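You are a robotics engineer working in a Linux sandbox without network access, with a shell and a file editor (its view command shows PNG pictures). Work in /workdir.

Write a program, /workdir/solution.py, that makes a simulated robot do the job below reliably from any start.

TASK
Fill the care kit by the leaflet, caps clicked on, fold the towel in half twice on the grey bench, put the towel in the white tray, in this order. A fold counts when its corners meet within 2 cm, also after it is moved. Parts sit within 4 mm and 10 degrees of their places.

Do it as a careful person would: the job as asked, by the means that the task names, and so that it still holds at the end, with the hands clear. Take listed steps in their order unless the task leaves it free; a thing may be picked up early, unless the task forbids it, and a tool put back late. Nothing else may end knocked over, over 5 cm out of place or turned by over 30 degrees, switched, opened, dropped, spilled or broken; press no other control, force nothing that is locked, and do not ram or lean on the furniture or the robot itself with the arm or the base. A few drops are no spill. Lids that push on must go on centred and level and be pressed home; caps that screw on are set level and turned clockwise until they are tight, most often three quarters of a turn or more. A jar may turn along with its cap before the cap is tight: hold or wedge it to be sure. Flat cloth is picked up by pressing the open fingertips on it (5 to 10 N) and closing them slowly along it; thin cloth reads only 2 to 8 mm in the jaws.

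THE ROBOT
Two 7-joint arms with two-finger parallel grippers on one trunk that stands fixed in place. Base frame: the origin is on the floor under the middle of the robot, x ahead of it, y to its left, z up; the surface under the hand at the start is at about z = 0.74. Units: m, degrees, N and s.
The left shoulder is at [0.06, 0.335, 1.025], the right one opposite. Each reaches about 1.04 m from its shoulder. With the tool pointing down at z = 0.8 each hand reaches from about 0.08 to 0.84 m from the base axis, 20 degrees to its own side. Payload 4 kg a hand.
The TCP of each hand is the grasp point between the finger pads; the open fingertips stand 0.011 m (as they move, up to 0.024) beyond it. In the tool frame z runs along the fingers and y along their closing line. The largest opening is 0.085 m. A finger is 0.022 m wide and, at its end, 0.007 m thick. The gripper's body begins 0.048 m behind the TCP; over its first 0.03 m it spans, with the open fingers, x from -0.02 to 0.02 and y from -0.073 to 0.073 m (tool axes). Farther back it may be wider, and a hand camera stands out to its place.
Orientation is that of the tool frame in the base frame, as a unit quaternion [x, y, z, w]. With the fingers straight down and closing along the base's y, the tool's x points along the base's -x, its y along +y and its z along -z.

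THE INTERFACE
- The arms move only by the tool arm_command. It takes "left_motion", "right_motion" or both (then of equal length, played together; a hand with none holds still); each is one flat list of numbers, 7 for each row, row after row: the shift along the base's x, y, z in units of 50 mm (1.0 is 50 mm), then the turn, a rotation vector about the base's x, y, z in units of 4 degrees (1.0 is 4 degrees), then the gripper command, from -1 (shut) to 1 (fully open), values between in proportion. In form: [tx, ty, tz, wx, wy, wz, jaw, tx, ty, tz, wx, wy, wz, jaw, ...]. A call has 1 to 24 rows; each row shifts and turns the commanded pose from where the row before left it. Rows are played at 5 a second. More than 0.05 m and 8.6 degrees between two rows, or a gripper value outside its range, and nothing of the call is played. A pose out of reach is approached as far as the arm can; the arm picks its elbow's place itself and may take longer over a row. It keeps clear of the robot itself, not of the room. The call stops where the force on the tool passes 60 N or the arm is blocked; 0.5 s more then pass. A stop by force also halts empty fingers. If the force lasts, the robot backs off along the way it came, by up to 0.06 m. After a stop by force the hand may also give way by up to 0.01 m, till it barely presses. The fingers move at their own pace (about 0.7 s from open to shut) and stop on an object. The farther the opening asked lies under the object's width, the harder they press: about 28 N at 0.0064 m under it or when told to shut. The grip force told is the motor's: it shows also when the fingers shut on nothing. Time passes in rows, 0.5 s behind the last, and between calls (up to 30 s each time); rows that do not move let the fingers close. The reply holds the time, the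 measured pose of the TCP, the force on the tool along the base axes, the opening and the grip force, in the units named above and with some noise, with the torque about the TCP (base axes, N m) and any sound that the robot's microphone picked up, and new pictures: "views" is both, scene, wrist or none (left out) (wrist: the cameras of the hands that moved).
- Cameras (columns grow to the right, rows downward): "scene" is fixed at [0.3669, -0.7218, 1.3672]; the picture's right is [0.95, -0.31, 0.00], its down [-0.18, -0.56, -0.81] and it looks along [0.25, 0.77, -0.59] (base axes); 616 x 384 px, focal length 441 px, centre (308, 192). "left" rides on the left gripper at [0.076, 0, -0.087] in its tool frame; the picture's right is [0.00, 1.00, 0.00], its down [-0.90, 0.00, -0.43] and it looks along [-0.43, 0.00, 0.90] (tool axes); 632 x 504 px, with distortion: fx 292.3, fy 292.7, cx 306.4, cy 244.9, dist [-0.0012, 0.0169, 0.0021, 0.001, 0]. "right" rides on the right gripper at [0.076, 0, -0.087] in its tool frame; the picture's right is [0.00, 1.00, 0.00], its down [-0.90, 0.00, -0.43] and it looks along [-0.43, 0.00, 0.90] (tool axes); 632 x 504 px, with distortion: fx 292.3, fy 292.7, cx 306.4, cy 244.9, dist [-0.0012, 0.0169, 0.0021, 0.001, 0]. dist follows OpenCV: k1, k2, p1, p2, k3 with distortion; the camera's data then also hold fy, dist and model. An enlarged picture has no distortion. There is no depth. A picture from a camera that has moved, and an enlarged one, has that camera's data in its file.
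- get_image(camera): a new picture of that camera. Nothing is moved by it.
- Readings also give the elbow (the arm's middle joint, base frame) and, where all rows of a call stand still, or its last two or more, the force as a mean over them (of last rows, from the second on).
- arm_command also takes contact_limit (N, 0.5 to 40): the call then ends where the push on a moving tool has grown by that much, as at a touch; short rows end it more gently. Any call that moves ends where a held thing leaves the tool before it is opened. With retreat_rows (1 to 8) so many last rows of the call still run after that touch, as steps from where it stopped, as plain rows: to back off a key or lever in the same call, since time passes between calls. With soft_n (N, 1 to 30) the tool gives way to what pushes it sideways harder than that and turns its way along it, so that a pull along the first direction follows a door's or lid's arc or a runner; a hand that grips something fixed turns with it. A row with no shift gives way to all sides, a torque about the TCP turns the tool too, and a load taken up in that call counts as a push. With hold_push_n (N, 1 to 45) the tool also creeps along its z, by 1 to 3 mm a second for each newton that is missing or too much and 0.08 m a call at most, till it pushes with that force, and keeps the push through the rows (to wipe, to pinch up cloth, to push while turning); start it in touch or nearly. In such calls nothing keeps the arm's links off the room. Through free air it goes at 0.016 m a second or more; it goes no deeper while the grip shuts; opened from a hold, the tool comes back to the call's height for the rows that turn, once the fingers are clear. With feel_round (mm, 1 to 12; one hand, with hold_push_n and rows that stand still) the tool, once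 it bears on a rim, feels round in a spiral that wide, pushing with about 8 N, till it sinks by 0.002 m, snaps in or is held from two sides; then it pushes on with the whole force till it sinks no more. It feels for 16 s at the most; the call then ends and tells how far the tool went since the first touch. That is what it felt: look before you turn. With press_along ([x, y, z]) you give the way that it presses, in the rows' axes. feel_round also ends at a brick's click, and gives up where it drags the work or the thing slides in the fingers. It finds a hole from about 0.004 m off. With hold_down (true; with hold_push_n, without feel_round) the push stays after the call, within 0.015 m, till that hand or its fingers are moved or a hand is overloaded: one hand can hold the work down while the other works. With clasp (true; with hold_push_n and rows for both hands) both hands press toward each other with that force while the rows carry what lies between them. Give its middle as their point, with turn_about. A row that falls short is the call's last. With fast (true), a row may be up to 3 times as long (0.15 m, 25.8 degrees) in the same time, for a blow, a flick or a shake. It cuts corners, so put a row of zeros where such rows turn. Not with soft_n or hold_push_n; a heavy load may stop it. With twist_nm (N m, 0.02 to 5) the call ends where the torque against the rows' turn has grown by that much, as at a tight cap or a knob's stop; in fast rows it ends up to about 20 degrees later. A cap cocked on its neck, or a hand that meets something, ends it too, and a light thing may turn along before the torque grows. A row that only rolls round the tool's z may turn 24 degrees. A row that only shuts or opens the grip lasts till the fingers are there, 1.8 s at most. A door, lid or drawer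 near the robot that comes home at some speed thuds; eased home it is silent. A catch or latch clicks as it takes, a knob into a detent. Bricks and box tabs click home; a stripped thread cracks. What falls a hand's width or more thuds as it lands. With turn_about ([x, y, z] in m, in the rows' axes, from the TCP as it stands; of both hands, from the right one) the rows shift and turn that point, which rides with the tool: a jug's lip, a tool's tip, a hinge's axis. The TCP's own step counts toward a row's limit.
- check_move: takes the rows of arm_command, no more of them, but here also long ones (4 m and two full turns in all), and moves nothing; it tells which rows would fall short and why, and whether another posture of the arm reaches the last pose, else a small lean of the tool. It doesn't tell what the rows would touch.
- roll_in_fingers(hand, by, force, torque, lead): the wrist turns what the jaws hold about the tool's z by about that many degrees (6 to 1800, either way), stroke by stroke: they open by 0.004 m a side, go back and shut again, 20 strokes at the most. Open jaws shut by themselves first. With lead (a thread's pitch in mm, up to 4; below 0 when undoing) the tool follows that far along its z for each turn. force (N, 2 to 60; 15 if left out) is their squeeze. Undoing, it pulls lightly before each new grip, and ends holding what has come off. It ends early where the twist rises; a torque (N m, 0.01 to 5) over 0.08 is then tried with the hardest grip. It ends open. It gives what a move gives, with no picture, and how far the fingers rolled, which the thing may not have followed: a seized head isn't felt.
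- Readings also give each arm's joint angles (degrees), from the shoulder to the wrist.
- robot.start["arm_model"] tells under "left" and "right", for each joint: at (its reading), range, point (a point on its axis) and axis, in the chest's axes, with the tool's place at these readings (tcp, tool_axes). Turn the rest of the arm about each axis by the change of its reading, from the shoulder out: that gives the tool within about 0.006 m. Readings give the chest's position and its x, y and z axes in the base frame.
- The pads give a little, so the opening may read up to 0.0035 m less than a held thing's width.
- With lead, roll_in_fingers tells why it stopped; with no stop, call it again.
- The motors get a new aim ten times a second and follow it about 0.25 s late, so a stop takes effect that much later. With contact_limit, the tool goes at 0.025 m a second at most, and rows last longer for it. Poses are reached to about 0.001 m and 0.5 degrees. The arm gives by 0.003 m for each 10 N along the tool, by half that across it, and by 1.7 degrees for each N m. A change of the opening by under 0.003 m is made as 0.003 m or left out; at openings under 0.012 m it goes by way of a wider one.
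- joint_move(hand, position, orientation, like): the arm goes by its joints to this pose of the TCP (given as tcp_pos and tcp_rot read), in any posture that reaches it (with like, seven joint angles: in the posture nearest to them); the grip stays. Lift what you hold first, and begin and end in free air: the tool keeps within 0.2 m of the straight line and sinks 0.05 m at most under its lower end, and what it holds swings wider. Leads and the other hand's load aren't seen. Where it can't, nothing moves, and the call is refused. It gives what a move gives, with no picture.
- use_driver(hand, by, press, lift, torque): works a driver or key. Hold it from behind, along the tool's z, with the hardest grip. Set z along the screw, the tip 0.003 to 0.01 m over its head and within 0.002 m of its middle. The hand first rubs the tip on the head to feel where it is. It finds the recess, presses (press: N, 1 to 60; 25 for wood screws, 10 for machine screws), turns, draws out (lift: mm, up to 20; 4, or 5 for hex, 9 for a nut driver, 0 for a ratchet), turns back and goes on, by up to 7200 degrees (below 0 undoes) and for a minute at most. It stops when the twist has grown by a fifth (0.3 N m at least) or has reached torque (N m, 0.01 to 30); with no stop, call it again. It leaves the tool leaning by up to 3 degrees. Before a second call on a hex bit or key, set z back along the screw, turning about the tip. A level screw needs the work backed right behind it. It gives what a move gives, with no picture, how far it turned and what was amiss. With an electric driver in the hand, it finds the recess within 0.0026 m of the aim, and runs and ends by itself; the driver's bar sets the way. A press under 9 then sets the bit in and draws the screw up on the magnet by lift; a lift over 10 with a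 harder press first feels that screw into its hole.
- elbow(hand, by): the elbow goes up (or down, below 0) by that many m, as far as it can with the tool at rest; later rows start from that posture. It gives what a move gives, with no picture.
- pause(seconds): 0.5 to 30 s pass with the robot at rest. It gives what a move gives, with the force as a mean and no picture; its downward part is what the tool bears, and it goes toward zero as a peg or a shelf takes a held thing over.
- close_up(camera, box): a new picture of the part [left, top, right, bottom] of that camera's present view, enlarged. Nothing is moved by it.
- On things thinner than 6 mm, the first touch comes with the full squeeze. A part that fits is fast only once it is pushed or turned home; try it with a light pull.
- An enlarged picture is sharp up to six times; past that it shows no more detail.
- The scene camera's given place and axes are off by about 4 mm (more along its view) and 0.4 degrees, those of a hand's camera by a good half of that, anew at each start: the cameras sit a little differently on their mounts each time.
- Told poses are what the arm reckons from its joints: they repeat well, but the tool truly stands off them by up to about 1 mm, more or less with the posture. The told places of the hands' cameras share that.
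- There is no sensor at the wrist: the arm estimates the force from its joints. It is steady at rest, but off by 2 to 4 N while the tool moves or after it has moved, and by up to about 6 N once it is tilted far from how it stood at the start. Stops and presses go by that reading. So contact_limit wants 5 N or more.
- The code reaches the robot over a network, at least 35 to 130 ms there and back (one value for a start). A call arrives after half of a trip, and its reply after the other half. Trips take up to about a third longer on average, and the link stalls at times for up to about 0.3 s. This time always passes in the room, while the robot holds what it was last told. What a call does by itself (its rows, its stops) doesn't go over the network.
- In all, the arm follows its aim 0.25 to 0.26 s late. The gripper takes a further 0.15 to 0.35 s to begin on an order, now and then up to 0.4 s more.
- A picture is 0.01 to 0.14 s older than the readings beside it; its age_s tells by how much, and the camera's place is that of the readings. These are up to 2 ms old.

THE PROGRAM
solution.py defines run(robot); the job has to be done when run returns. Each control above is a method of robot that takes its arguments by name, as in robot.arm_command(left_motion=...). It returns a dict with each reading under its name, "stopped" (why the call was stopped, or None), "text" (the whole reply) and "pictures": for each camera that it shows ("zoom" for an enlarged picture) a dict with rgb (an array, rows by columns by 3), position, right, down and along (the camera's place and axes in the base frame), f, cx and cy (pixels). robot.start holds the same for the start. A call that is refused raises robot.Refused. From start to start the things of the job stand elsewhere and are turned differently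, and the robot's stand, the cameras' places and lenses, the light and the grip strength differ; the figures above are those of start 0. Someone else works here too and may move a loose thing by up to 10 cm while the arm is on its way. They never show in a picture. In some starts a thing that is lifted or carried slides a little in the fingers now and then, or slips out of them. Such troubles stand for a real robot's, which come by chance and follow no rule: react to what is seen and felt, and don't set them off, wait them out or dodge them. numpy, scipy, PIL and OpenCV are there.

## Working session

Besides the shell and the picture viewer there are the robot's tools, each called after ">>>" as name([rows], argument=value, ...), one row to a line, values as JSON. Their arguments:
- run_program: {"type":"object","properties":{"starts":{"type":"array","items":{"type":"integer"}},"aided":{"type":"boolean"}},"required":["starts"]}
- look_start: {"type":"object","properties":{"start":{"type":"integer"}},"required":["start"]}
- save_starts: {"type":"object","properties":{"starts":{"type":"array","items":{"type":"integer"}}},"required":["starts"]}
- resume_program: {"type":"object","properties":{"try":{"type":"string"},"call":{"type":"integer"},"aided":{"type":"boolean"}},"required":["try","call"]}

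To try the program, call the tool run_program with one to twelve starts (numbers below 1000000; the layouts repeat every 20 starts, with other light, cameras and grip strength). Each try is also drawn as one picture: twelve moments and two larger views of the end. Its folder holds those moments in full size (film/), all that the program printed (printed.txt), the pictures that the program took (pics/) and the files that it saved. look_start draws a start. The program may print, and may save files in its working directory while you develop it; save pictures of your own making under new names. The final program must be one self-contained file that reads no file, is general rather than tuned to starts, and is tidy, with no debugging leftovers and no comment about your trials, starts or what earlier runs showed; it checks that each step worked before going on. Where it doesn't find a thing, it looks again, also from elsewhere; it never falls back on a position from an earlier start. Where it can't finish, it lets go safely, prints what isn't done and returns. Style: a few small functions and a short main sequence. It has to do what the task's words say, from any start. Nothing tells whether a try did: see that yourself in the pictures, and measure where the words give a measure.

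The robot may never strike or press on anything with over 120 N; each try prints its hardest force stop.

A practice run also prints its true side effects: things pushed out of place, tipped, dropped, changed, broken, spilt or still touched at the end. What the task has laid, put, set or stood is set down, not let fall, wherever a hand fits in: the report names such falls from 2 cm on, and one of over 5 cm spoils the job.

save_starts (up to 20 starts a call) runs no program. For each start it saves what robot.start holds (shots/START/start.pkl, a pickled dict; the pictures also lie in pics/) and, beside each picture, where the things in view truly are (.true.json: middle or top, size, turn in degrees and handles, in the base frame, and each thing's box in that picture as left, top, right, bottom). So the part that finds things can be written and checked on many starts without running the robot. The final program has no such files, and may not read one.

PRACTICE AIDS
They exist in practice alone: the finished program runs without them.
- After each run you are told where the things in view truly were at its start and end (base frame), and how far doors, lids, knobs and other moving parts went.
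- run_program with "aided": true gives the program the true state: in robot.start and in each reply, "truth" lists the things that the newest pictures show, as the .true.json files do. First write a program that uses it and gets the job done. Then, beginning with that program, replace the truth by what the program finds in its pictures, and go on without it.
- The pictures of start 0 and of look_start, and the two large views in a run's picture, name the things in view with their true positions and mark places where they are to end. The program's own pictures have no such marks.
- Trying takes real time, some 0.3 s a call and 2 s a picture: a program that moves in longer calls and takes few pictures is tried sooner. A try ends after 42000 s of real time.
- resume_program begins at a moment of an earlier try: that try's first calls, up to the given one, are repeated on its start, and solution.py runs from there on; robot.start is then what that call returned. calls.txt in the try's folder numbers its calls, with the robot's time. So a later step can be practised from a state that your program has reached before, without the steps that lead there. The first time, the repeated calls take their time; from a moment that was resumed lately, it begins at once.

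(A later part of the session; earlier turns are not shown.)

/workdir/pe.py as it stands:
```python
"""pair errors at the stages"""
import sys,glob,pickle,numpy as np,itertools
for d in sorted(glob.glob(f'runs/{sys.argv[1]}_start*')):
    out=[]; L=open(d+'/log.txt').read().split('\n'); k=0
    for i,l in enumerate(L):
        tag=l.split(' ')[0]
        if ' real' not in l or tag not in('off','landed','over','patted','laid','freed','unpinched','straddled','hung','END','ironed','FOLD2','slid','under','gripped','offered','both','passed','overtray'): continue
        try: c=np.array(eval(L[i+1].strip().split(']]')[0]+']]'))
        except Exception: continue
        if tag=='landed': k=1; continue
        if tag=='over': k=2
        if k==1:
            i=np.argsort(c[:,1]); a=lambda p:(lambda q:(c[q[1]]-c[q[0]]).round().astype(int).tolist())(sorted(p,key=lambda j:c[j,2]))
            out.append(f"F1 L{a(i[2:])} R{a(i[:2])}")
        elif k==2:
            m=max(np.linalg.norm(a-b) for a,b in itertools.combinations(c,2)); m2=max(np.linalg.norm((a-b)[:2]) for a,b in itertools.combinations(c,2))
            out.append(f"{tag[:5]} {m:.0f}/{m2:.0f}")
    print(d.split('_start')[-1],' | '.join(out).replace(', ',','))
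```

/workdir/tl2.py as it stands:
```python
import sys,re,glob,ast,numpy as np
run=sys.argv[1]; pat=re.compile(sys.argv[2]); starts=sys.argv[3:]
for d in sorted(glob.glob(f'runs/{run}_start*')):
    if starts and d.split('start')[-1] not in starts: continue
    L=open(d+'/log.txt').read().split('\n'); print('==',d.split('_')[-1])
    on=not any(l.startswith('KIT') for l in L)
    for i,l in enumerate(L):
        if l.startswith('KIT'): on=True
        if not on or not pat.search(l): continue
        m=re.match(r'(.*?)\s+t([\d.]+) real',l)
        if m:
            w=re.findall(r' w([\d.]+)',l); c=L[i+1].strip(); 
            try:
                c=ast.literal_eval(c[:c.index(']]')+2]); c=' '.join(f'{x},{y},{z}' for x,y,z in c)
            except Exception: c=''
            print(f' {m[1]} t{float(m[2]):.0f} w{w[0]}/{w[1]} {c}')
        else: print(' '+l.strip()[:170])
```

>>> run_program(starts=[220,221,223,225,226,227,228,229,230,231,235,236], aided=true)

```text
start 220: the program ran to its end; ended at 571 s after 267 calls; force stops 0; side effects: none; picture: runs/059_start220/film.png
truly, at the start (base frame, m): white tray middle [0.571, -0.221, 0.751], turned 165.0 degrees; lens mist bottle middle [0.512, -0.21, 0.781], turned 165.0 degrees; black dust blower middle [0.622, -0.237, 0.79], turned 165.0 degrees; anti-fog dropper middle [0.643, -0.18, 0.774], turned 165.0 degrees; seal grease pot middle [0.585, -0.165, 0.761], turned 165.0 degrees; purple lens brush middle [0.527, -0.15, 0.773], turned 165.0 degrees; yellow swab tube middle [0.563, -0.223, 0.775], turned 165.0 degrees; blue mist cap middle [0.664, -0.128, 0.756], turned 165.0 degrees; green dropper cap middle [0.534, -0.094, 0.754], turned 165.0 degrees; orange grease lid middle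 [0.618, -0.116, 0.749], turned 165.0 degrees; purple brush cap middle [0.573, -0.104, 0.757], turned 165.0 degrees; towel middle [0.605, 0.154, 0.766], its own corners [[0.695, 0.095, 0.742], [0.683, 0.203, 0.741], [0.529, 0.182, 0.741], [0.552, 0.093, 0.741]], 29% lying open; grey bench top [0.748, -0.236, 0.74], turned 90.0 degrees; white tray top [0.585, -0.168, 0.744], turned 165.0 degrees; care kit leaflet middle [0.873, -0.117, 0.873], turned -89.0 degrees
truly, at the end (base frame, m): white tray middle [0.571, -0.221, 0.751], turned 165.0 degrees; lens mist bottle middle [0.6, -0.358, 0.783], turned 164.0 degrees; black dust blower middle [0.539, -0.341, 0.792], turned 166.0 degrees; anti-fog dropper middle [0.477, -0.325, 0.776], turned 165.0 degrees; seal grease pot middle [0.614, -0.306, 0.763], turned 169.0 degrees; purple lens brush middle [0.553, -0.288, 0.775], turned 166.0 degrees; yellow swab tube middle [0.49, -0.273, 0.777], turned 165.0 degrees; blue mist cap middle [0.6, -0.358, 0.812], turned 166.0 degrees; green dropper cap middle [0.477, -0.325, 0.8], turned 176.0 degrees; orange grease lid middle [0.614, -0.306, 0.78], turned 168.0 degrees; purple brush cap middle [0.553, -0.288, 0.795], turned 166.0 degrees; towel middle [0.588, -0.165, 0.751], its own corners [[0.534, -0.081, 0.76], [0.534, -0.09, 0.759], [0.538, -0.087, 0.761], [0.532, -0.08, 0.747]], 26% lying open; grey bench top [0.748, -0.236, 0.74], turned 90.0 degrees; white tray top [0.585, -0.168, 0.744], turned 165.0 degrees; care kit leaflet middle [0.873, -0.117, 0.873], turned -89.0 degrees

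start 221: the program ran to its end; ended at 640 s after 282 calls; force stops 0; side effects: none; picture: runs/059_start221/film.png
truly, at the start (base frame, m): white tray middle [0.536, -0.372, 0.751], turned 1.0 degrees; lens mist bottle middle [0.596, -0.367, 0.781], turned 1.0 degrees; black dust blower middle [0.482, -0.37, 0.79], turned 1.0 degrees; anti-fog dropper middle [0.477, -0.43, 0.774], turned 1.0 degrees; seal grease pot middle [0.537, -0.43, 0.761], turned 1.0 degrees; purple lens brush middle [0.597, -0.429, 0.773], turned 1.0 degrees; yellow swab tube middle [0.543, -0.368, 0.775], turned 1.0 degrees; blue mist cap middle [0.471, -0.486, 0.756], turned 1.0 degrees; green dropper cap middle [0.605, -0.485, 0.754], turned 1.0 degrees; orange grease lid middle [0.518, -0.486, 0.749], turned 1.0 degrees; purple brush cap middle [0.565, -0.486, 0.757], turned 1.0 degrees; towel middle [0.494, 0.056, 0.768], its own corners [[0.596, 0.022, 0.742], [0.56, 0.118, 0.741], [0.413, 0.06, 0.742], [0.461, -0.016, 0.741]], 29% lying open; grey bench top [0.648, -0.286, 0.74], turned 90.0 degrees; white tray top [0.537, -0.427, 0.744], turned 1.0 degrees; care kit leaflet middle [0.772, -0.202, 0.873], turned -91.0 degrees; teal t-shirt middle [0.658, -0.806, 0.772], its own corners (two of the hem, then the upper outer ends) [[0.643, -0.72, 0.742], [0.661, -0.797, 0.741], [0.559, -0.854, 0.741], [0.732, -0.749, 0.741]], the middle of its top edge [0.63, -0.896, 0.742], 21% lying open
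truly, at the end (base frame, m): white tray middle [0.536, -0.372, 0.751], turned 0.0 degrees; lens mist bottle middle [0.471, -0.249, 0.783], turned 2.0 degrees; black dust blower middle [0.536, -0.248, 0.792], turned 0.0 degrees; anti-fog dropper middle [0.6, -0.248, 0.776], turned 3.0 degrees; seal grease pot middle [0.472, -0.301, 0.763], turned -1.0 degrees; purple lens brush middle [0.537, -0.303, 0.775], turned 21.0 degrees; yellow swab tube middle [0.6, -0.301, 0.777], turned 0.0 degrees; blue mist cap middle [0.471, -0.249, 0.812], turned 1.0 degrees; green dropper cap middle [0.6, -0.248, 0.8], turned 1.0 degrees; orange grease lid middle [0.472, -0.301, 0.78], turned 0.0 degrees; purple brush cap middle [0.537, -0.303, 0.795], turned 3.0 degrees; towel middle [0.551, -0.411, 0.754], its own corners [[0.472, -0.346, 0.748], [0.47, -0.362, 0.759], [0.478, -0.354, 0.751], [0.467, -0.363, 0.745]], 26% lying open; grey bench top [0.648, -0.286, 0.74], turned 90.0 degrees; white tray top [0.537, -0.427, 0.744], turned 0.0 degrees; care kit leaflet middle [0.772, -0.202, 0.873], turned -91.0 degrees

start 223: the program ran to its end; ended at 533 s after 248 calls; force stops 0; side effects: none; picture: runs/059_start223/film.png
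truly, at the start (base frame, m): white tray middle [0.532, -0.418, 0.751], turned -14.0 degrees; lens mist bottle middle [0.591, -0.428, 0.781], turned -14.0 degrees; black dust blower middle [0.48, -0.403, 0.79], turned -14.0 degrees; anti-fog dropper middle [0.46, -0.46, 0.774], turned -14.0 degrees; seal grease pot middle [0.518, -0.474, 0.761], turned -14.0 degrees; purple lens brush middle [0.577, -0.488, 0.773], turned -14.0 degrees; yellow swab tube middle [0.54, -0.416, 0.775], turned -14.0 degrees; blue mist cap middle [0.441, -0.513, 0.756], turned -14.0 degrees; green dropper cap middle [0.571, -0.545, 0.754], turned -14.0 degrees; orange grease lid middle [0.487, -0.524, 0.749], turned -14.0 degrees; purple brush cap middle [0.532, -0.535, 0.757], turned -14.0 degrees; towel middle [0.608, 0.063, 0.767], its own corners [[0.701, 0.018, 0.741], [0.673, 0.116, 0.741], [0.528, 0.081, 0.741], [0.565, -0.004, 0.741]], 29% lying open; grey bench top [0.748, -0.336, 0.74], turned 90.0 degrees; white tray top [0.519, -0.471, 0.744], turned -14.0 degrees
truly, at the end (base frame, m): white tray middle [0.532, -0.418, 0.751], turned -14.0 degrees; lens mist bottle middle [0.499, -0.281, 0.783], turned -15.0 degrees; black dust blower middle [0.562, -0.298, 0.792], turned -13.0 degrees; anti-fog dropper middle [0.624, -0.313, 0.776], turned -13.0 degrees; seal grease pot middle [0.487, -0.334, 0.763], turned -14.0 degrees; purple lens brush middle [0.548, -0.351, 0.775], turned -13.0 degrees; yellow swab tube middle [0.61, -0.364, 0.777], turned -13.0 degrees; blue mist cap middle [0.499, -0.281, 0.812], turned -16.0 degrees; green dropper cap middle [0.624, -0.313, 0.8], turned -14.0 degrees; orange grease lid middle [0.487, -0.334, 0.78], turned -13.0 degrees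; purple brush cap middle [0.548, -0.351, 0.795], turned -14.0 degrees; towel middle [0.55, 0.144, 0.743], its own corners [[0.636, -0.007, 0.766], [0.683, 0.263, 0.774], [0.416, 0.299, 0.741], [0.405, 0.001, 0.741]], 91% lying open; grey bench top [0.748, -0.336, 0.74], turned 90.0 degrees; white tray top [0.519, -0.471, 0.744], turned -14.0 degrees; care kit leaflet middle [0.872, -0.231, 0.873], turned -77.0 degrees

start 225: the program ran to its end; ended at 629 s after 287 calls; force stops 0; side effects: none; picture: runs/059_start225/film.png
truly, at the start (base frame, m): white tray middle [0.418, -0.404, 0.751], turned 83.0 degrees; lens mist bottle middle [0.421, -0.344, 0.781], turned 83.0 degrees; black dust blower middle [0.41, -0.458, 0.79], turned 83.0 degrees; anti-fog dropper middle [0.469, -0.471, 0.774], turned 83.0 degrees; seal grease pot middle [0.476, -0.411, 0.761], turned 83.0 degrees; purple lens brush middle [0.483, -0.352, 0.773], turned 83.0 degrees; yellow swab tube middle [0.415, -0.397, 0.775], turned 83.0 degrees; blue mist cap middle [0.524, -0.483, 0.756], turned 83.0 degrees; green dropper cap middle [0.54, -0.35, 0.754], turned 83.0 degrees; orange grease lid middle [0.529, -0.437, 0.749], turned 83.0 degrees; purple brush cap middle [0.535, -0.39, 0.757], turned 83.0 degrees; towel middle [0.478, 0.033, 0.767], its own corners [[0.577, -0.004, 0.742], [0.542, 0.095, 0.741], [0.397, 0.036, 0.742], [0.442, -0.038, 0.741]], 28% lying open; grey bench top [0.598, -0.336, 0.74], turned 90.0 degrees; white tray top [0.473, -0.411, 0.744], turned 83.0 degrees; care kit leaflet middle [0.724, -0.221, 0.873], turned -96.0 degrees
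truly, at the end (base frame, m): white tray middle [0.419, -0.405, 0.751], turned 83.0 degrees; lens mist bottle middle [0.288, -0.455, 0.783], turned 84.0 degrees; black dust blower middle [0.296, -0.39, 0.792], turned 84.0 degrees; anti-fog dropper middle [0.303, -0.326, 0.776], turned 84.0 degrees; seal grease pot middle [0.341, -0.461, 0.763], turned 87.0 degrees; purple lens brush middle [0.352, -0.397, 0.775], turned 81.0 degrees; yellow swab tube middle [0.356, -0.333, 0.777], turned 83.0 degrees; blue mist cap middle [0.288, -0.455, 0.812], turned 84.0 degrees; green dropper cap middle [0.303, -0.326, 0.8], turned 83.0 degrees; orange grease lid middle [0.341, -0.461, 0.78], turned 82.0 degrees; purple brush cap middle [0.352, -0.397, 0.795], turned 84.0 degrees; towel middle [0.481, -0.406, 0.753], its own corners [[0.401, -0.473, 0.753], [0.413, -0.469, 0.759], [0.409, -0.46, 0.751], [0.41, -0.476, 0.745]], 26% lying open; grey bench top [0.598, -0.336, 0.74], turned 90.0 degrees; white tray top [0.473, -0.411, 0.744], turned 83.0 degrees; care kit leaflet middle [0.747, -0.216, 0.873], turned -101.0 degrees

start 226: the program ran to its end; ended at 591 s after 268 calls; force stops 0; side effects: none; picture: runs/059_start226/film.png
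truly, at the start (base frame, m): white tray middle [0.565, -0.218, 0.751], turned -14.0 degrees; lens mist bottle middle [0.624, -0.229, 0.781], turned -14.0 degrees; black dust blower middle [0.513, -0.203, 0.79], turned -14.0 degrees; anti-fog dropper middle [0.493, -0.259, 0.774], turned -14.0 degrees; seal grease pot middle [0.551, -0.274, 0.761], turned -14.0 degrees; purple lens brush middle [0.609, -0.289, 0.773], turned -14.0 degrees; yellow swab tube middle [0.573, -0.216, 0.775], turned -14.0 degrees; blue mist cap middle [0.473, -0.312, 0.756], turned -14.0 degrees; green dropper cap middle [0.603, -0.345, 0.754], turned -14.0 degrees; orange grease lid middle [0.519, -0.324, 0.749], turned -14.0 degrees; purple brush cap middle [0.564, -0.335, 0.757], turned -14.0 degrees; towel middle [0.511, 0.222, 0.769], its own corners [[0.609, 0.171, 0.744], [0.582, 0.27, 0.741], [0.433, 0.236, 0.742], [0.469, 0.169, 0.741]], 29% lying open; grey bench top [0.748, -0.186, 0.74], turned 90.0 degrees; white tray top [0.552, -0.271, 0.744], turned -14.0 degrees; care kit leaflet middle [0.868, -0.064, 0.873], turned -91.0 degrees
truly, at the end (base frame, m): white tray middle [0.565, -0.218, 0.751], turned -14.0 degrees; lens mist bottle middle [0.535, -0.082, 0.783], turned -14.0 degrees; black dust blower middle [0.596, -0.098, 0.792], turned -14.0 degrees; anti-fog dropper middle [0.659, -0.113, 0.776], turned -14.0 degrees; seal grease pot middle [0.521, -0.133, 0.763], turned -15.0 degrees; purple lens brush middle [0.583, -0.151, 0.775], turned -14.0 degrees; yellow swab tube middle [0.644, -0.166, 0.777], turned -14.0 degrees; blue mist cap middle [0.535, -0.082, 0.812], turned -14.0 degrees; green dropper cap middle [0.659, -0.113, 0.8], turned -14.0 degrees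; orange grease lid middle [0.521, -0.133, 0.78], turned -14.0 degrees; purple brush cap middle [0.583, -0.151, 0.795], turned -14.0 degrees; towel middle [0.552, -0.268, 0.752], its own corners [[0.469, -0.324, 0.759], [0.478, -0.326, 0.761], [0.475, -0.321, 0.763], [0.475, -0.322, 0.745]], 25% lying open; grey bench top [0.748, -0.186, 0.74], turned 90.0 degrees; white tray top [0.552, -0.271, 0.744], turned -14.0 degrees; care kit leaflet middle [0.868, -0.064, 0.873], turned -91.0 degrees

start 227: the program ran to its end; ended at 582 s after 271 calls; force stops 0; side effects: none; picture: runs/059_start227/film.png
truly, at the start (base frame, m): white tray middle [0.628, -0.425, 0.751], turned 75.0 degrees; lens mist bottle middle [0.639, -0.366, 0.781], turned 75.0 degrees; black dust blower middle [0.613, -0.477, 0.79], turned 75.0 degrees; anti-fog dropper middle [0.669, -0.497, 0.774], turned 75.0 degrees; seal grease pot middle [0.684, -0.439, 0.761], turned 75.0 degrees; purple lens brush middle [0.699, -0.381, 0.773], turned 75.0 degrees; yellow swab tube middle [0.626, -0.417, 0.775], turned 75.0 degrees; blue mist cap middle [0.722, -0.517, 0.756], turned 75.0 degrees; green dropper cap middle [0.756, -0.388, 0.754], turned 75.0 degrees; orange grease lid middle [0.734, -0.472, 0.749], turned 75.0 degrees; purple brush cap middle [0.746, -0.426, 0.757], turned 75.0 degrees; towel middle [0.546, 0.017, 0.77], its own corners [[0.637, -0.041, 0.745], [0.622, 0.064, 0.741], [0.468, 0.04, 0.742], [0.494, -0.046, 0.741]], 28% lying open; grey bench top [0.798, -0.386, 0.74], turned 90.0 degrees; white tray top [0.681, -0.439, 0.744], turned 75.0 degrees
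truly, at the end (base frame, m): white tray middle [0.628, -0.425, 0.751], turned 75.0 degrees; lens mist bottle middle [0.492, -0.454, 0.783], turned 76.0 degrees; black dust blower middle [0.508, -0.395, 0.792], turned 76.0 degrees; anti-fog dropper middle [0.525, -0.332, 0.776], turned 75.0 degrees; seal grease pot middle [0.544, -0.469, 0.763], turned 77.0 degrees; purple lens brush middle [0.563, -0.407, 0.775], turned 79.0 degrees; yellow swab tube middle [0.577, -0.345, 0.777], turned 76.0 degrees; blue mist cap middle [0.492, -0.454, 0.812], turned 76.0 degrees; green dropper cap middle [0.525, -0.332, 0.8], turned 69.0 degrees; orange grease lid middle [0.544, -0.469, 0.78], turned 74.0 degrees; purple brush cap middle [0.563, -0.407, 0.795], turned 75.0 degrees; towel middle [0.682, -0.453, 0.754], its own corners [[0.767, -0.384, 0.747], [0.757, -0.396, 0.76], [0.75, -0.4, 0.757], [0.752, -0.382, 0.745]], 25% lying open; grey bench top [0.798, -0.386, 0.74], turned 90.0 degrees; white tray top [0.682, -0.439, 0.744], turned 75.0 degrees; care kit leaflet middle [0.918, -0.25, 0.873], turned -90.0 degrees

start 228: the program ran to its end; ended at 584 s after 269 calls; force stops 0; side effects: none; picture: runs/059_start228/film.png
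truly, at the start (base frame, m): white tray middle [0.346, -0.428, 0.751], turned -10.0 degrees; lens mist bottle middle [0.406, -0.434, 0.781], turned -10.0 degrees; black dust blower middle [0.293, -0.417, 0.79], turned -10.0 degrees; anti-fog dropper middle [0.277, -0.475, 0.774], turned -10.0 degrees; seal grease pot middle [0.336, -0.485, 0.761], turned -10.0 degrees; purple lens brush middle [0.395, -0.495, 0.773], turned -10.0 degrees; yellow swab tube middle [0.353, -0.425, 0.775], turned -10.0 degrees; blue mist cap middle [0.261, -0.529, 0.756], turned -10.0 degrees; green dropper cap middle [0.393, -0.552, 0.754], turned -10.0 degrees; orange grease lid middle [0.308, -0.537, 0.749], turned -10.0 degrees; purple brush cap middle [0.354, -0.545, 0.757], turned -10.0 degrees; towel middle [0.402, 0.022, 0.769], its own corners [[0.505, -0.005, 0.744], [0.477, 0.084, 0.741], [0.321, 0.021, 0.742], [0.375, -0.054, 0.741]], 29% lying open; grey bench top [0.598, -0.336, 0.74], turned 90.0 degrees; white tray top [0.336, -0.482, 0.744], turned -10.0 degrees; care kit leaflet middle [0.722, -0.206, 0.873], turned -85.0 degrees
truly, at the end (base frame, m): white tray middle [0.346, -0.428, 0.751], turned -10.0 degrees; lens mist bottle middle [0.303, -0.296, 0.783], turned -10.0 degrees; black dust blower middle [0.368, -0.307, 0.792], turned -10.0 degrees; anti-fog dropper middle [0.429, -0.318, 0.776], turned -8.0 degrees; seal grease pot middle [0.294, -0.349, 0.763], turned -12.0 degrees; purple lens brush middle [0.358, -0.36, 0.775], turned -10.0 degrees; yellow swab tube middle [0.42, -0.371, 0.777], turned -10.0 degrees; blue mist cap middle [0.303, -0.296, 0.812], turned -10.0 degrees; green dropper cap middle [0.429, -0.318, 0.8], turned -10.0 degrees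; orange grease lid middle [0.294, -0.349, 0.78], turned -13.0 degrees; purple brush cap middle [0.358, -0.36, 0.795], turned -11.0 degrees; towel middle [0.325, -0.477, 0.756], its own corners [[0.252, -0.543, 0.748], [0.25, -0.536, 0.755], [0.249, -0.532, 0.755], [0.29, -0.536, 0.745]], 25% lying open; grey bench top [0.598, -0.336, 0.74], turned 90.0 degrees; white tray top [0.336, -0.482, 0.744], turned -10.0 degrees

start 229: the program ran to its end; ended at 493 s after 219 calls; force stops 0; side effects: none; picture: runs/059_start229/film.png
truly, at the start (base frame, m): white tray middle [0.533, -0.183, 0.751], turned -176.0 degrees; lens mist bottle middle [0.473, -0.191, 0.781], turned -176.0 degrees; black dust blower middle [0.587, -0.181, 0.79], turned -176.0 degrees; anti-fog dropper middle [0.589, -0.121, 0.774], turned -176.0 degrees; seal grease pot middle [0.529, -0.125, 0.761], turned -176.0 degrees; purple lens brush middle [0.47, -0.129, 0.773], turned -176.0 degrees; yellow swab tube middle [0.526, -0.187, 0.775], turned -176.0 degrees; blue mist cap middle [0.592, -0.065, 0.756], turned -176.0 degrees; green dropper cap middle [0.458, -0.073, 0.754], turned -176.0 degrees; orange grease lid middle [0.545, -0.068, 0.749], turned -176.0 degrees; purple brush cap middle [0.498, -0.071, 0.757], turned -176.0 degrees; towel middle [0.571, 0.153, 0.77], its own corners [[0.656, 0.087, 0.745], [0.645, 0.192, 0.741], [0.492, 0.176, 0.742], [0.519, 0.091, 0.741]], 28% lying open; grey bench top [0.748, -0.236, 0.74], turned 90.0 degrees; white tray top [0.53, -0.128, 0.744], turned -176.0 degrees; care kit leaflet middle [0.868, -0.1, 0.873], turned -90.0 degrees
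truly, at the end (base frame, m): white tray middle [0.533, -0.183, 0.751], turned -176.0 degrees; lens mist bottle middle [0.605, -0.303, 0.783], turned -156.0 degrees; black dust blower middle [0.542, -0.306, 0.792], turned -176.0 degrees; anti-fog dropper middle [0.477, -0.31, 0.776], turned -177.0 degrees; seal grease pot middle [0.602, -0.248, 0.763], turned -176.0 degrees; purple lens brush middle [0.537, -0.25, 0.775], turned -177.0 degrees; yellow swab tube middle [0.474, -0.258, 0.777], turned -176.0 degrees; blue mist cap middle [0.605, -0.303, 0.812], turned -176.0 degrees; green dropper cap middle [0.477, -0.31, 0.8], turned 180.0 degrees; orange grease lid middle [0.602, -0.248, 0.78], turned -177.0 degrees; purple brush cap middle [0.537, -0.25, 0.795], turned -177.0 degrees; towel middle [0.55, 0.226, 0.744], its own corners [[0.616, 0.087, 0.75], [0.625, 0.375, 0.746], [0.389, 0.347, 0.743], [0.457, 0.058, 0.745]], 80% lying open; grey bench top [0.748, -0.236, 0.74], turned 90.0 degrees; white tray top [0.53, -0.128, 0.744], turned -176.0 degrees

start 230: the program ran to its end; ended at 611 s after 277 calls; force stops 0; side effects: none; picture: runs/059_start230/film.png
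truly, at the start (base frame, m): white tray middle [0.36, -0.478, 0.751], turned 17.0 degrees; lens mist bottle middle [0.416, -0.457, 0.781], turned 17.0 degrees; black dust blower middle [0.308, -0.492, 0.79], turned 17.0 degrees; anti-fog dropper middle [0.32, -0.551, 0.774], turned 17.0 degrees; seal grease pot middle [0.377, -0.533, 0.761], turned 17.0 degrees; purple lens brush middle [0.434, -0.516, 0.773], turned 17.0 degrees; yellow swab tube middle [0.366, -0.472, 0.775], turned 17.0 degrees; blue mist cap middle [0.33, -0.606, 0.756], turned 17.0 degrees; green dropper cap middle [0.458, -0.567, 0.754], turned 17.0 degrees; orange grease lid middle [0.375, -0.593, 0.749], turned 17.0 degrees; purple brush cap middle [0.42, -0.579, 0.757], turned 17.0 degrees; towel middle [0.396, -0.045, 0.769], its own corners [[0.502, -0.066, 0.744], [0.443, 0.029, 0.741], [0.315, -0.055, 0.741], [0.375, -0.122, 0.741]], 28% lying open; grey bench top [0.598, -0.386, 0.74], turned 90.0 degrees; white tray top [0.376, -0.531, 0.744], turned 17.0 degrees; teal t-shirt middle [0.607, -0.906, 0.772], its own corners (two of the hem, then the upper outer ends) [[0.593, -0.821, 0.742], [0.611, -0.898, 0.741], [0.509, -0.954, 0.741], [0.681, -0.849, 0.741]], the middle of its top edge [0.579, -0.996, 0.742], 21% lying open
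truly, at the end (base frame, m): white tray middle [0.36, -0.479, 0.751], turned 17.0 degrees; lens mist bottle middle [0.262, -0.38, 0.783], turned 17.0 degrees; black dust blower middle [0.325, -0.36, 0.792], turned 18.0 degrees; anti-fog dropper middle [0.385, -0.342, 0.776], turned 17.0 degrees; seal grease pot middle [0.278, -0.431, 0.763], turned 17.0 degrees; purple lens brush middle [0.34, -0.413, 0.775], turned 36.0 degrees; yellow swab tube middle [0.402, -0.393, 0.777], turned 17.0 degrees; blue mist cap middle [0.262, -0.38, 0.812], turned 17.0 degrees; green dropper cap middle [0.385, -0.342, 0.8], turned 16.0 degrees; orange grease lid middle [0.278, -0.431, 0.78], turned 16.0 degrees; purple brush cap middle [0.34, -0.413, 0.795], turned 20.0 degrees; towel middle [0.368, -0.526, 0.753], its own corners [[0.326, -0.618, 0.749], [0.327, -0.614, 0.757], [0.329, -0.611, 0.757], [0.33, -0.614, 0.745]], 25% lying open; grey bench top [0.598, -0.386, 0.74], turned 90.0 degrees; white tray top [0.376, -0.531, 0.744], turned 17.0 degrees

start 231: the program ran to its end; ended at 469 s after 225 calls; force stops 0; side effects: none; picture: runs/059_start231/film.png
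truly, at the start (base frame, m): white tray middle [0.417, -0.382, 0.751], turned 165.0 degrees; lens mist bottle middle [0.358, -0.371, 0.781], turned 165.0 degrees; black dust blower middle [0.469, -0.398, 0.79], turned 165.0 degrees; anti-fog dropper middle [0.49, -0.342, 0.774], turned 165.0 degrees; seal grease pot middle [0.432, -0.326, 0.761], turned 165.0 degrees; purple lens brush middle [0.374, -0.311, 0.773], turned 165.0 degrees; yellow swab tube middle [0.409, -0.384, 0.775], turned 165.0 degrees; blue mist cap middle [0.51, -0.289, 0.756], turned 165.0 degrees; green dropper cap middle [0.381, -0.255, 0.754], turned 165.0 degrees; orange grease lid middle [0.465, -0.277, 0.749], turned 165.0 degrees; purple brush cap middle [0.419, -0.265, 0.757], turned 165.0 degrees; towel middle [0.366, 0.024, 0.766], its own corners [[0.445, -0.044, 0.741], [0.458, 0.054, 0.741], [0.29, 0.058, 0.741], [0.308, -0.03, 0.741]], 28% lying open; grey bench top [0.598, -0.386, 0.74], turned 90.0 degrees; white tray top [0.431, -0.329, 0.744], turned 165.0 degrees; care kit leaflet middle [0.726, -0.322, 0.873], turned -86.0 degrees; teal t-shirt middle [0.607, -0.906, 0.772], its own corners (two of the hem, then the upper outer ends) [[0.593, -0.821, 0.742], [0.611, -0.898, 0.741], [0.509, -0.954, 0.741], [0.681, -0.849, 0.741]], the middle of its top edge [0.579, -0.996, 0.742], 21% lying open
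truly, at the end (base frame, m): white tray middle [0.417, -0.382, 0.751], turned 165.0 degrees; lens mist bottle middle [0.447, -0.519, 0.783], turned 165.0 degrees; black dust blower middle [0.386, -0.502, 0.792], turned 165.0 degrees; anti-fog dropper middle [0.323, -0.485, 0.776], turned 165.0 degrees; seal grease pot middle [0.462, -0.468, 0.763], turned 168.0 degrees; purple lens brush middle [0.399, -0.448, 0.775], turned 166.0 degrees; yellow swab tube middle [0.336, -0.434, 0.777], turned 165.0 degrees; blue mist cap middle [0.447, -0.519, 0.812], turned 165.0 degrees; green dropper cap middle [0.323, -0.485, 0.8], turned 166.0 degrees; orange grease lid middle [0.462, -0.468, 0.78], turned 162.0 degrees; purple brush cap middle [0.399, -0.448, 0.795], turned 165.0 degrees; towel middle [0.442, 0.099, 0.743], its own corners [[0.523, -0.05, 0.753], [0.48, 0.188, 0.744], [0.304, 0.185, 0.743], [0.304, -0.034, 0.741]], 71% lying open; grey bench top [0.598, -0.386, 0.74], turned 90.0 degrees; white tray top [0.431, -0.329, 0.744], turned 165.0 degrees; care kit leaflet middle [0.726, -0.322, 0.873], turned -86.0 degrees

start 235: the program ran to its end; ended at 613 s after 275 calls; force stops 0; side effects: none; picture: runs/059_start235/film.png
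truly, at the start (base frame, m): white tray middle [0.511, -0.341, 0.751], turned -175.0 degrees; lens mist bottle middle [0.452, -0.35, 0.781], turned -175.0 degrees; black dust blower middle [0.565, -0.338, 0.79], turned -175.0 degrees; anti-fog dropper middle [0.566, -0.278, 0.774], turned -175.0 degrees; seal grease pot middle [0.506, -0.283, 0.761], turned -175.0 degrees; purple lens brush middle [0.447, -0.288, 0.773], turned -175.0 degrees; yellow swab tube middle [0.504, -0.345, 0.775], turned -175.0 degrees; blue mist cap middle [0.568, -0.222, 0.756], turned -175.0 degrees; green dropper cap middle [0.434, -0.233, 0.754], turned -175.0 degrees; orange grease lid middle [0.521, -0.226, 0.749], turned -175.0 degrees; purple brush cap middle [0.474, -0.229, 0.757], turned -175.0 degrees; towel middle [0.483, 0.056, 0.769], its own corners [[0.567, -0.013, 0.741], [0.558, 0.096, 0.741], [0.41, 0.082, 0.742], [0.431, 0.009, 0.741]], 29% lying open; grey bench top [0.648, -0.336, 0.74], turned 90.0 degrees; white tray top [0.507, -0.286, 0.744], turned -175.0 degrees; care kit leaflet middle [0.773, -0.239, 0.873], turned -85.0 degrees
truly, at the end (base frame, m): white tray middle [0.512, -0.341, 0.751], turned -175.0 degrees; lens mist bottle middle [0.585, -0.458, 0.783], turned -174.0 degrees; black dust blower middle [0.523, -0.464, 0.792], turned -175.0 degrees; anti-fog dropper middle [0.458, -0.469, 0.776], turned -173.0 degrees; seal grease pot middle [0.581, -0.406, 0.763], turned -174.0 degrees; purple lens brush middle [0.516, -0.41, 0.775], turned -157.0 degrees; yellow swab tube middle [0.454, -0.416, 0.777], turned -175.0 degrees; blue mist cap middle [0.585, -0.458, 0.812], turned -175.0 degrees; green dropper cap middle [0.458, -0.469, 0.8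], turned -164.0 degrees; orange grease lid middle [0.581, -0.406, 0.78], turned -174.0 degrees; purple brush cap middle [0.516, -0.41, 0.795], turned -173.0 degrees; towel middle [0.509, -0.291, 0.754], its own corners [[0.559, -0.212, 0.76], [0.566, -0.218, 0.766], [0.569, -0.22, 0.765], [0.552, -0.216, 0.745]], 24% lying open; grey bench top [0.648, -0.336, 0.74], turned 90.0 degrees; white tray top [0.507, -0.286, 0.744], turned -175.0 degrees; care kit leaflet middle [0.788, -0.233, 0.873], turned -88.0 degrees

start 236: the program ran to its end; ended at 689 s after 304 calls; force stops 0; side effects: none; picture: runs/059_start236/film.png
truly, at the start (base frame, m): white tray middle [0.538, -0.286, 0.751], turned -148.0 degrees; lens mist bottle middle [0.49, -0.321, 0.781], turned -148.0 degrees; black dust blower middle [0.585, -0.259, 0.79], turned -148.0 degrees; anti-fog dropper middle [0.559, -0.205, 0.774], turned -148.0 degrees; seal grease pot middle [0.508, -0.237, 0.761], turned -148.0 degrees; purple lens brush middle [0.457, -0.269, 0.773], turned -148.0 degrees; yellow swab tube middle [0.535, -0.293, 0.775], turned -148.0 degrees; blue mist cap middle [0.534, -0.154, 0.756], turned -148.0 degrees; green dropper cap middle [0.42, -0.225, 0.754], turned -148.0 degrees; orange grease lid middle [0.494, -0.179, 0.749], turned -148.0 degrees; purple brush cap middle [0.454, -0.204, 0.757], turned -148.0 degrees; towel middle [0.635, 0.043, 0.769], its own corners [[0.728, -0.009, 0.744], [0.707, 0.091, 0.741], [0.554, 0.055, 0.742], [0.591, -0.024, 0.741]], 28% lying open; grey bench top [0.748, -0.336, 0.74], turned 90.0 degrees; white tray top [0.509, -0.239, 0.744], turned -148.0 degrees; care kit leaflet middle [0.868, -0.2, 0.873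], turned -90.0 degrees
truly, at the end (base frame, m): white tray middle [0.529, -0.285, 0.751], turned -149.0 degrees; lens mist bottle middle [0.649, -0.358, 0.783], turned -149.0 degrees; black dust blower middle [0.594, -0.391, 0.792], turned -149.0 degrees; anti-fog dropper middle [0.538, -0.425, 0.776], turned -148.0 degrees; seal grease pot middle [0.621, -0.312, 0.763], turned -143.0 degrees; purple lens brush middle [0.564, -0.345, 0.775], turned -132.0 degrees; yellow swab tube middle [0.512, -0.379, 0.777], turned -149.0 degrees; blue mist cap middle [0.649, -0.358, 0.812], turned -149.0 degrees; green dropper cap middle [0.538, -0.425, 0.8], turned -145.0 degrees; orange grease lid middle [0.621, -0.312, 0.78], turned -150.0 degrees; purple brush cap middle [0.564, -0.345, 0.795], turned -150.0 degrees; towel middle [0.501, -0.225, 0.751], its own corners [[0.399, -0.213, 0.748], [0.421, -0.215, 0.755], [0.416, -0.212, 0.759], [0.401, -0.22, 0.745]], 27% lying open; grey bench top [0.748, -0.336, 0.74], turned 90.0 degrees; white tray top [0.501, -0.238, 0.744], turned -149.0 degrees; care kit leaflet middle [0.868, -0.2, 0.873], turned -90.0 degrees
```

```bash
cd /workdir; python3 pe.py 059 | sed -E 's/(F1 L[^|]*\| )+(F1 L[^|]*\|)/\2/'; python3 tl2.py 059 'SPOILT|anew|Not done|!!|MOVED|short|^way|in tray|untwist' | cut -c1-200
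```

```text
220 F1 L[3,0,5] R[-2,3,5] | over 31/11 | off 13/12 | FOLD2 13/12 | slid 28/21 | under 12/12 | gripp 21/11 | offer 27/27 | both 11/9 | passe 12/10 | overt 13/12 | laid 13/12 | off 17/10 | END 17/10
221 F1 L[6,-1,2] R[-11,8,5] | over 35/13 | off 19/14 | FOLD2 19/14 | slid 32/23 | under 23/16 | gripp 23/18 | offer 29/29 | both 20/20 | passe 21/21 | overt 20/20 | laid 20/20 | off 20/18 | END 20/18
223 
225 F1 L[4,2,0] R[-5,5,12] | over 38/19 | off 17/14 | FOLD2 17/14 | slid 24/14 | under 19/14 | gripp 23/15 | offer 25/25 | both 14/10 | passe 14/10 | overt 13/11 | laid 12/11 | off 17/16 | END 17/16
226 F1 L[5,-4,2] R[-1,3,5] | over 28/8 | off 16/11 | FOLD2 16/11 | slid 31/19 | under 23/12 | gripp 23/10 | offer 25/25 | both 18/8 | passe 19/8 | overt 19/9 | laid 20/17 | off 18/9 | END 18/9
227 F1 L[4,1,2] R[-7,4,9] | over 31/18 | off 18/17 | FOLD2 18/17 | slid 30/15 | under 20/19 | gripp 30/20 | offer 24/24 | both 20/8 | passe 20/8 | overt 17/12 | laid 18/16 | off 25/23 | END 25/23
228 F1 L[-1,-3,2] R[-2,2,1] | over 35/14 | off 11/5 | FOLD2 11/5 | slid 25/19 | under 17/9 | gripp 43/29 | offer 55/45 | both 46/14 | passe 46/15 | overt 45/15 | laid 47/44 | off 42/41 | END 42/41
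229 
230 F1 L[7,7,3] R[0,-2,8] | over 38/9 | off 16/9 | FOLD2 16/9 | slid 24/16 | under 15/8 | gripp 19/8 | offer 28/27 | both 9/7 | passe 9/7 | overt 8/6 | laid 7/7 | off 12/8 | END 12/8
231 
235 F1 L[3,-5,3] R[2,2,3] | over 31/7 | off 17/5 | FOLD2 17/5 | slid 29/17 | under 28/6 | gripp 29/6 | offer 34/33 | both 19/8 | passe 19/8 | overt 21/6 | laid 23/15 | off 27/17 | END 27/17
236 F1 L[3,-5,3] R[-2,4,6] | over 30/13 | off 17/13 | FOLD2 17/13 | slid 30/15 | under 21/12 | gripp 23/13 | offer 33/33 | both 18/6 | passe 18/6 | overt 18/5 | laid 18/15 | off 23/22 | END 23/22
== start220
 untwist right [-21.7, 73.4, -100.1, 107.7, -107.5, -49.3, 87.8]
 way -105 0
 in tray [[70, -70], [68, -61], [65, -65], [72, -71]]
== start221
 untwist right [-15.6, 72.2, -81.4, 58.7, -150.9, -72.0, 35.9]
 untwist left [-142.1, -36.1, -122.4, 114.6, -39.1, 51.1, -47.8]
 way -90 0
 in tray [[-64, 80], [-66, 64], [-58, 72], [-69, 63]]
 Not done: put the towel in the tray (the towel does not lie neatly in the tray).
== start223
 Beginning anew: the right hand did not get the corner
 !! stopped in row 5 (left hand): the held thing left the tool; the commanded pose is now the measured one {'left': [0.516, 0.014, 0.869, 271.919, 1.172, -34.98, 0.0]}
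 Beginning anew: stopped in row 5 (left hand): the held thing left the tool; the commanded pose is now the measured one
 Not done: fold the towel twice, put the towel in the tray (dev time limit).
== start225
 untwist right [-26.5, 79.5, -98.9, 74.2, -135.1, -74.5, 23.8]
 MOVED care kit leaflet [0.724, -0.221, 0.873] [0.747, -0.216, 0.873] -96.0 -101.0 0 t 416.1 tcp [0.4799, -0.2606, 1.0203]
 untwist right [-34.7, 77.0, -112.4, 128.7, -103.9, -54.8, 75.9]
 way -7 8
 in tray [[-68, 65], [-62, 54], [-54, 59], [-70, 56]]
== start226
 way -14 0
 in tray [[-65, -71], [-56, -70], [-60, -66], [-60, -67]]
== start227
 way 165 0
 in tray [[73, -70], [59, -63], [53, -58], [71, -55]]
== start228
 untwist left [150.2, -63.1, 74.3, 114.1, 68.4, 76.7, -31.5]
 untwist right [-26.6, 70.5, -83.7, 73.5, -151.5, -67.8, 34.9]
 MOVED care kit leaflet [0.722, -0.206, 0.873] [0.739, -0.199, 0.873] -85.0 -89.0 0 t 376.0 tcp [0.4801, -0.2623, 1.0189]
 untwist right [-34.5, 79.7, -117.0, 131.9, -100.7, -59.9, 68.7]
 way -10 0
 in tray [[-71, -75], [-75, -68], [-76, -65], [-35, -61]]
== start229
 Beginning anew: the right hand did not get the corner
 short {'left': [2.0, -2.0, 4.0, -0.0, 0.0, 0.0], 'right': [1.0, 1.0, 8.0, -0.0, 0.0, 0.0]}
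 short {'left': [0.0, 2.0, -3.0, 0.0, -0.0, -0.0], 'right': [-2.0, -1.0, -9.0, 0.0, -1.0, -0.0]}
 Not done: fold the towel twice, put the towel in the tray (dev time limit).
== start230
 untwist right [-32.1, 72.5, -87.6, 74.6, -148.6, -71.5, 35.5]
 MOVED care kit leaflet [0.721, -0.254, 0.873] [0.734, -0.251, 0.873] -98.0 -101.0 0 t 395.1 tcp [0.4798, -0.3107, 1.0197]
 untwist right [-48.6, 73.1, -111.6, 132.2, -112.2, -49.1, 83.6]
 untwist left [-119.8, -35.9, -120.6, 116.1, -39.7, 51.0, -63.6]
 way 17 8
 in tray [[-73, -69], [-71, -65], [-68, -63], [-68, -66]]
== start231
 Beginning anew: the left hand did not get the towel's edge
 untwist right [-42.6, 66.9, -104.9, 129.6, -117.2, -41.4, 90.7]
 Not done: fold the towel twice, put the towel in the tray (dev time limit).
== start235
 untwist right [-20.5, 80.0, -98.3, 60.2, -134.5, -80.3, 30.4]
 MOVED care kit leaflet [0.773, -0.239, 0.873] [0.788, -0.233, 0.873] -85.0 -88.0 0 t 391.7 tcp [0.4801, -0.2608, 1.0193]
 untwist right [-40.3, 69.7, -102.5, 122.4, -114.6, -44.2, 91.7]
 untwist left [-125.9, -46.5, -108.6, 110.3, -50.3, 63.0, -47.5]
 way 185 0
 in tray [[-58, -71], [-64, -64], [-67, -62], [-50, -67]]
== start236
 untwist right [-38.4, 65.9, -95.2, 114.1, -123.6, -40.9, 103.5]
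 way -59 0
 in tray [[75, -75], [58, -62], [60, -67], [77, -68]]
 Not done: put the towel in the tray (the towel does not lie neatly in the tray).
```

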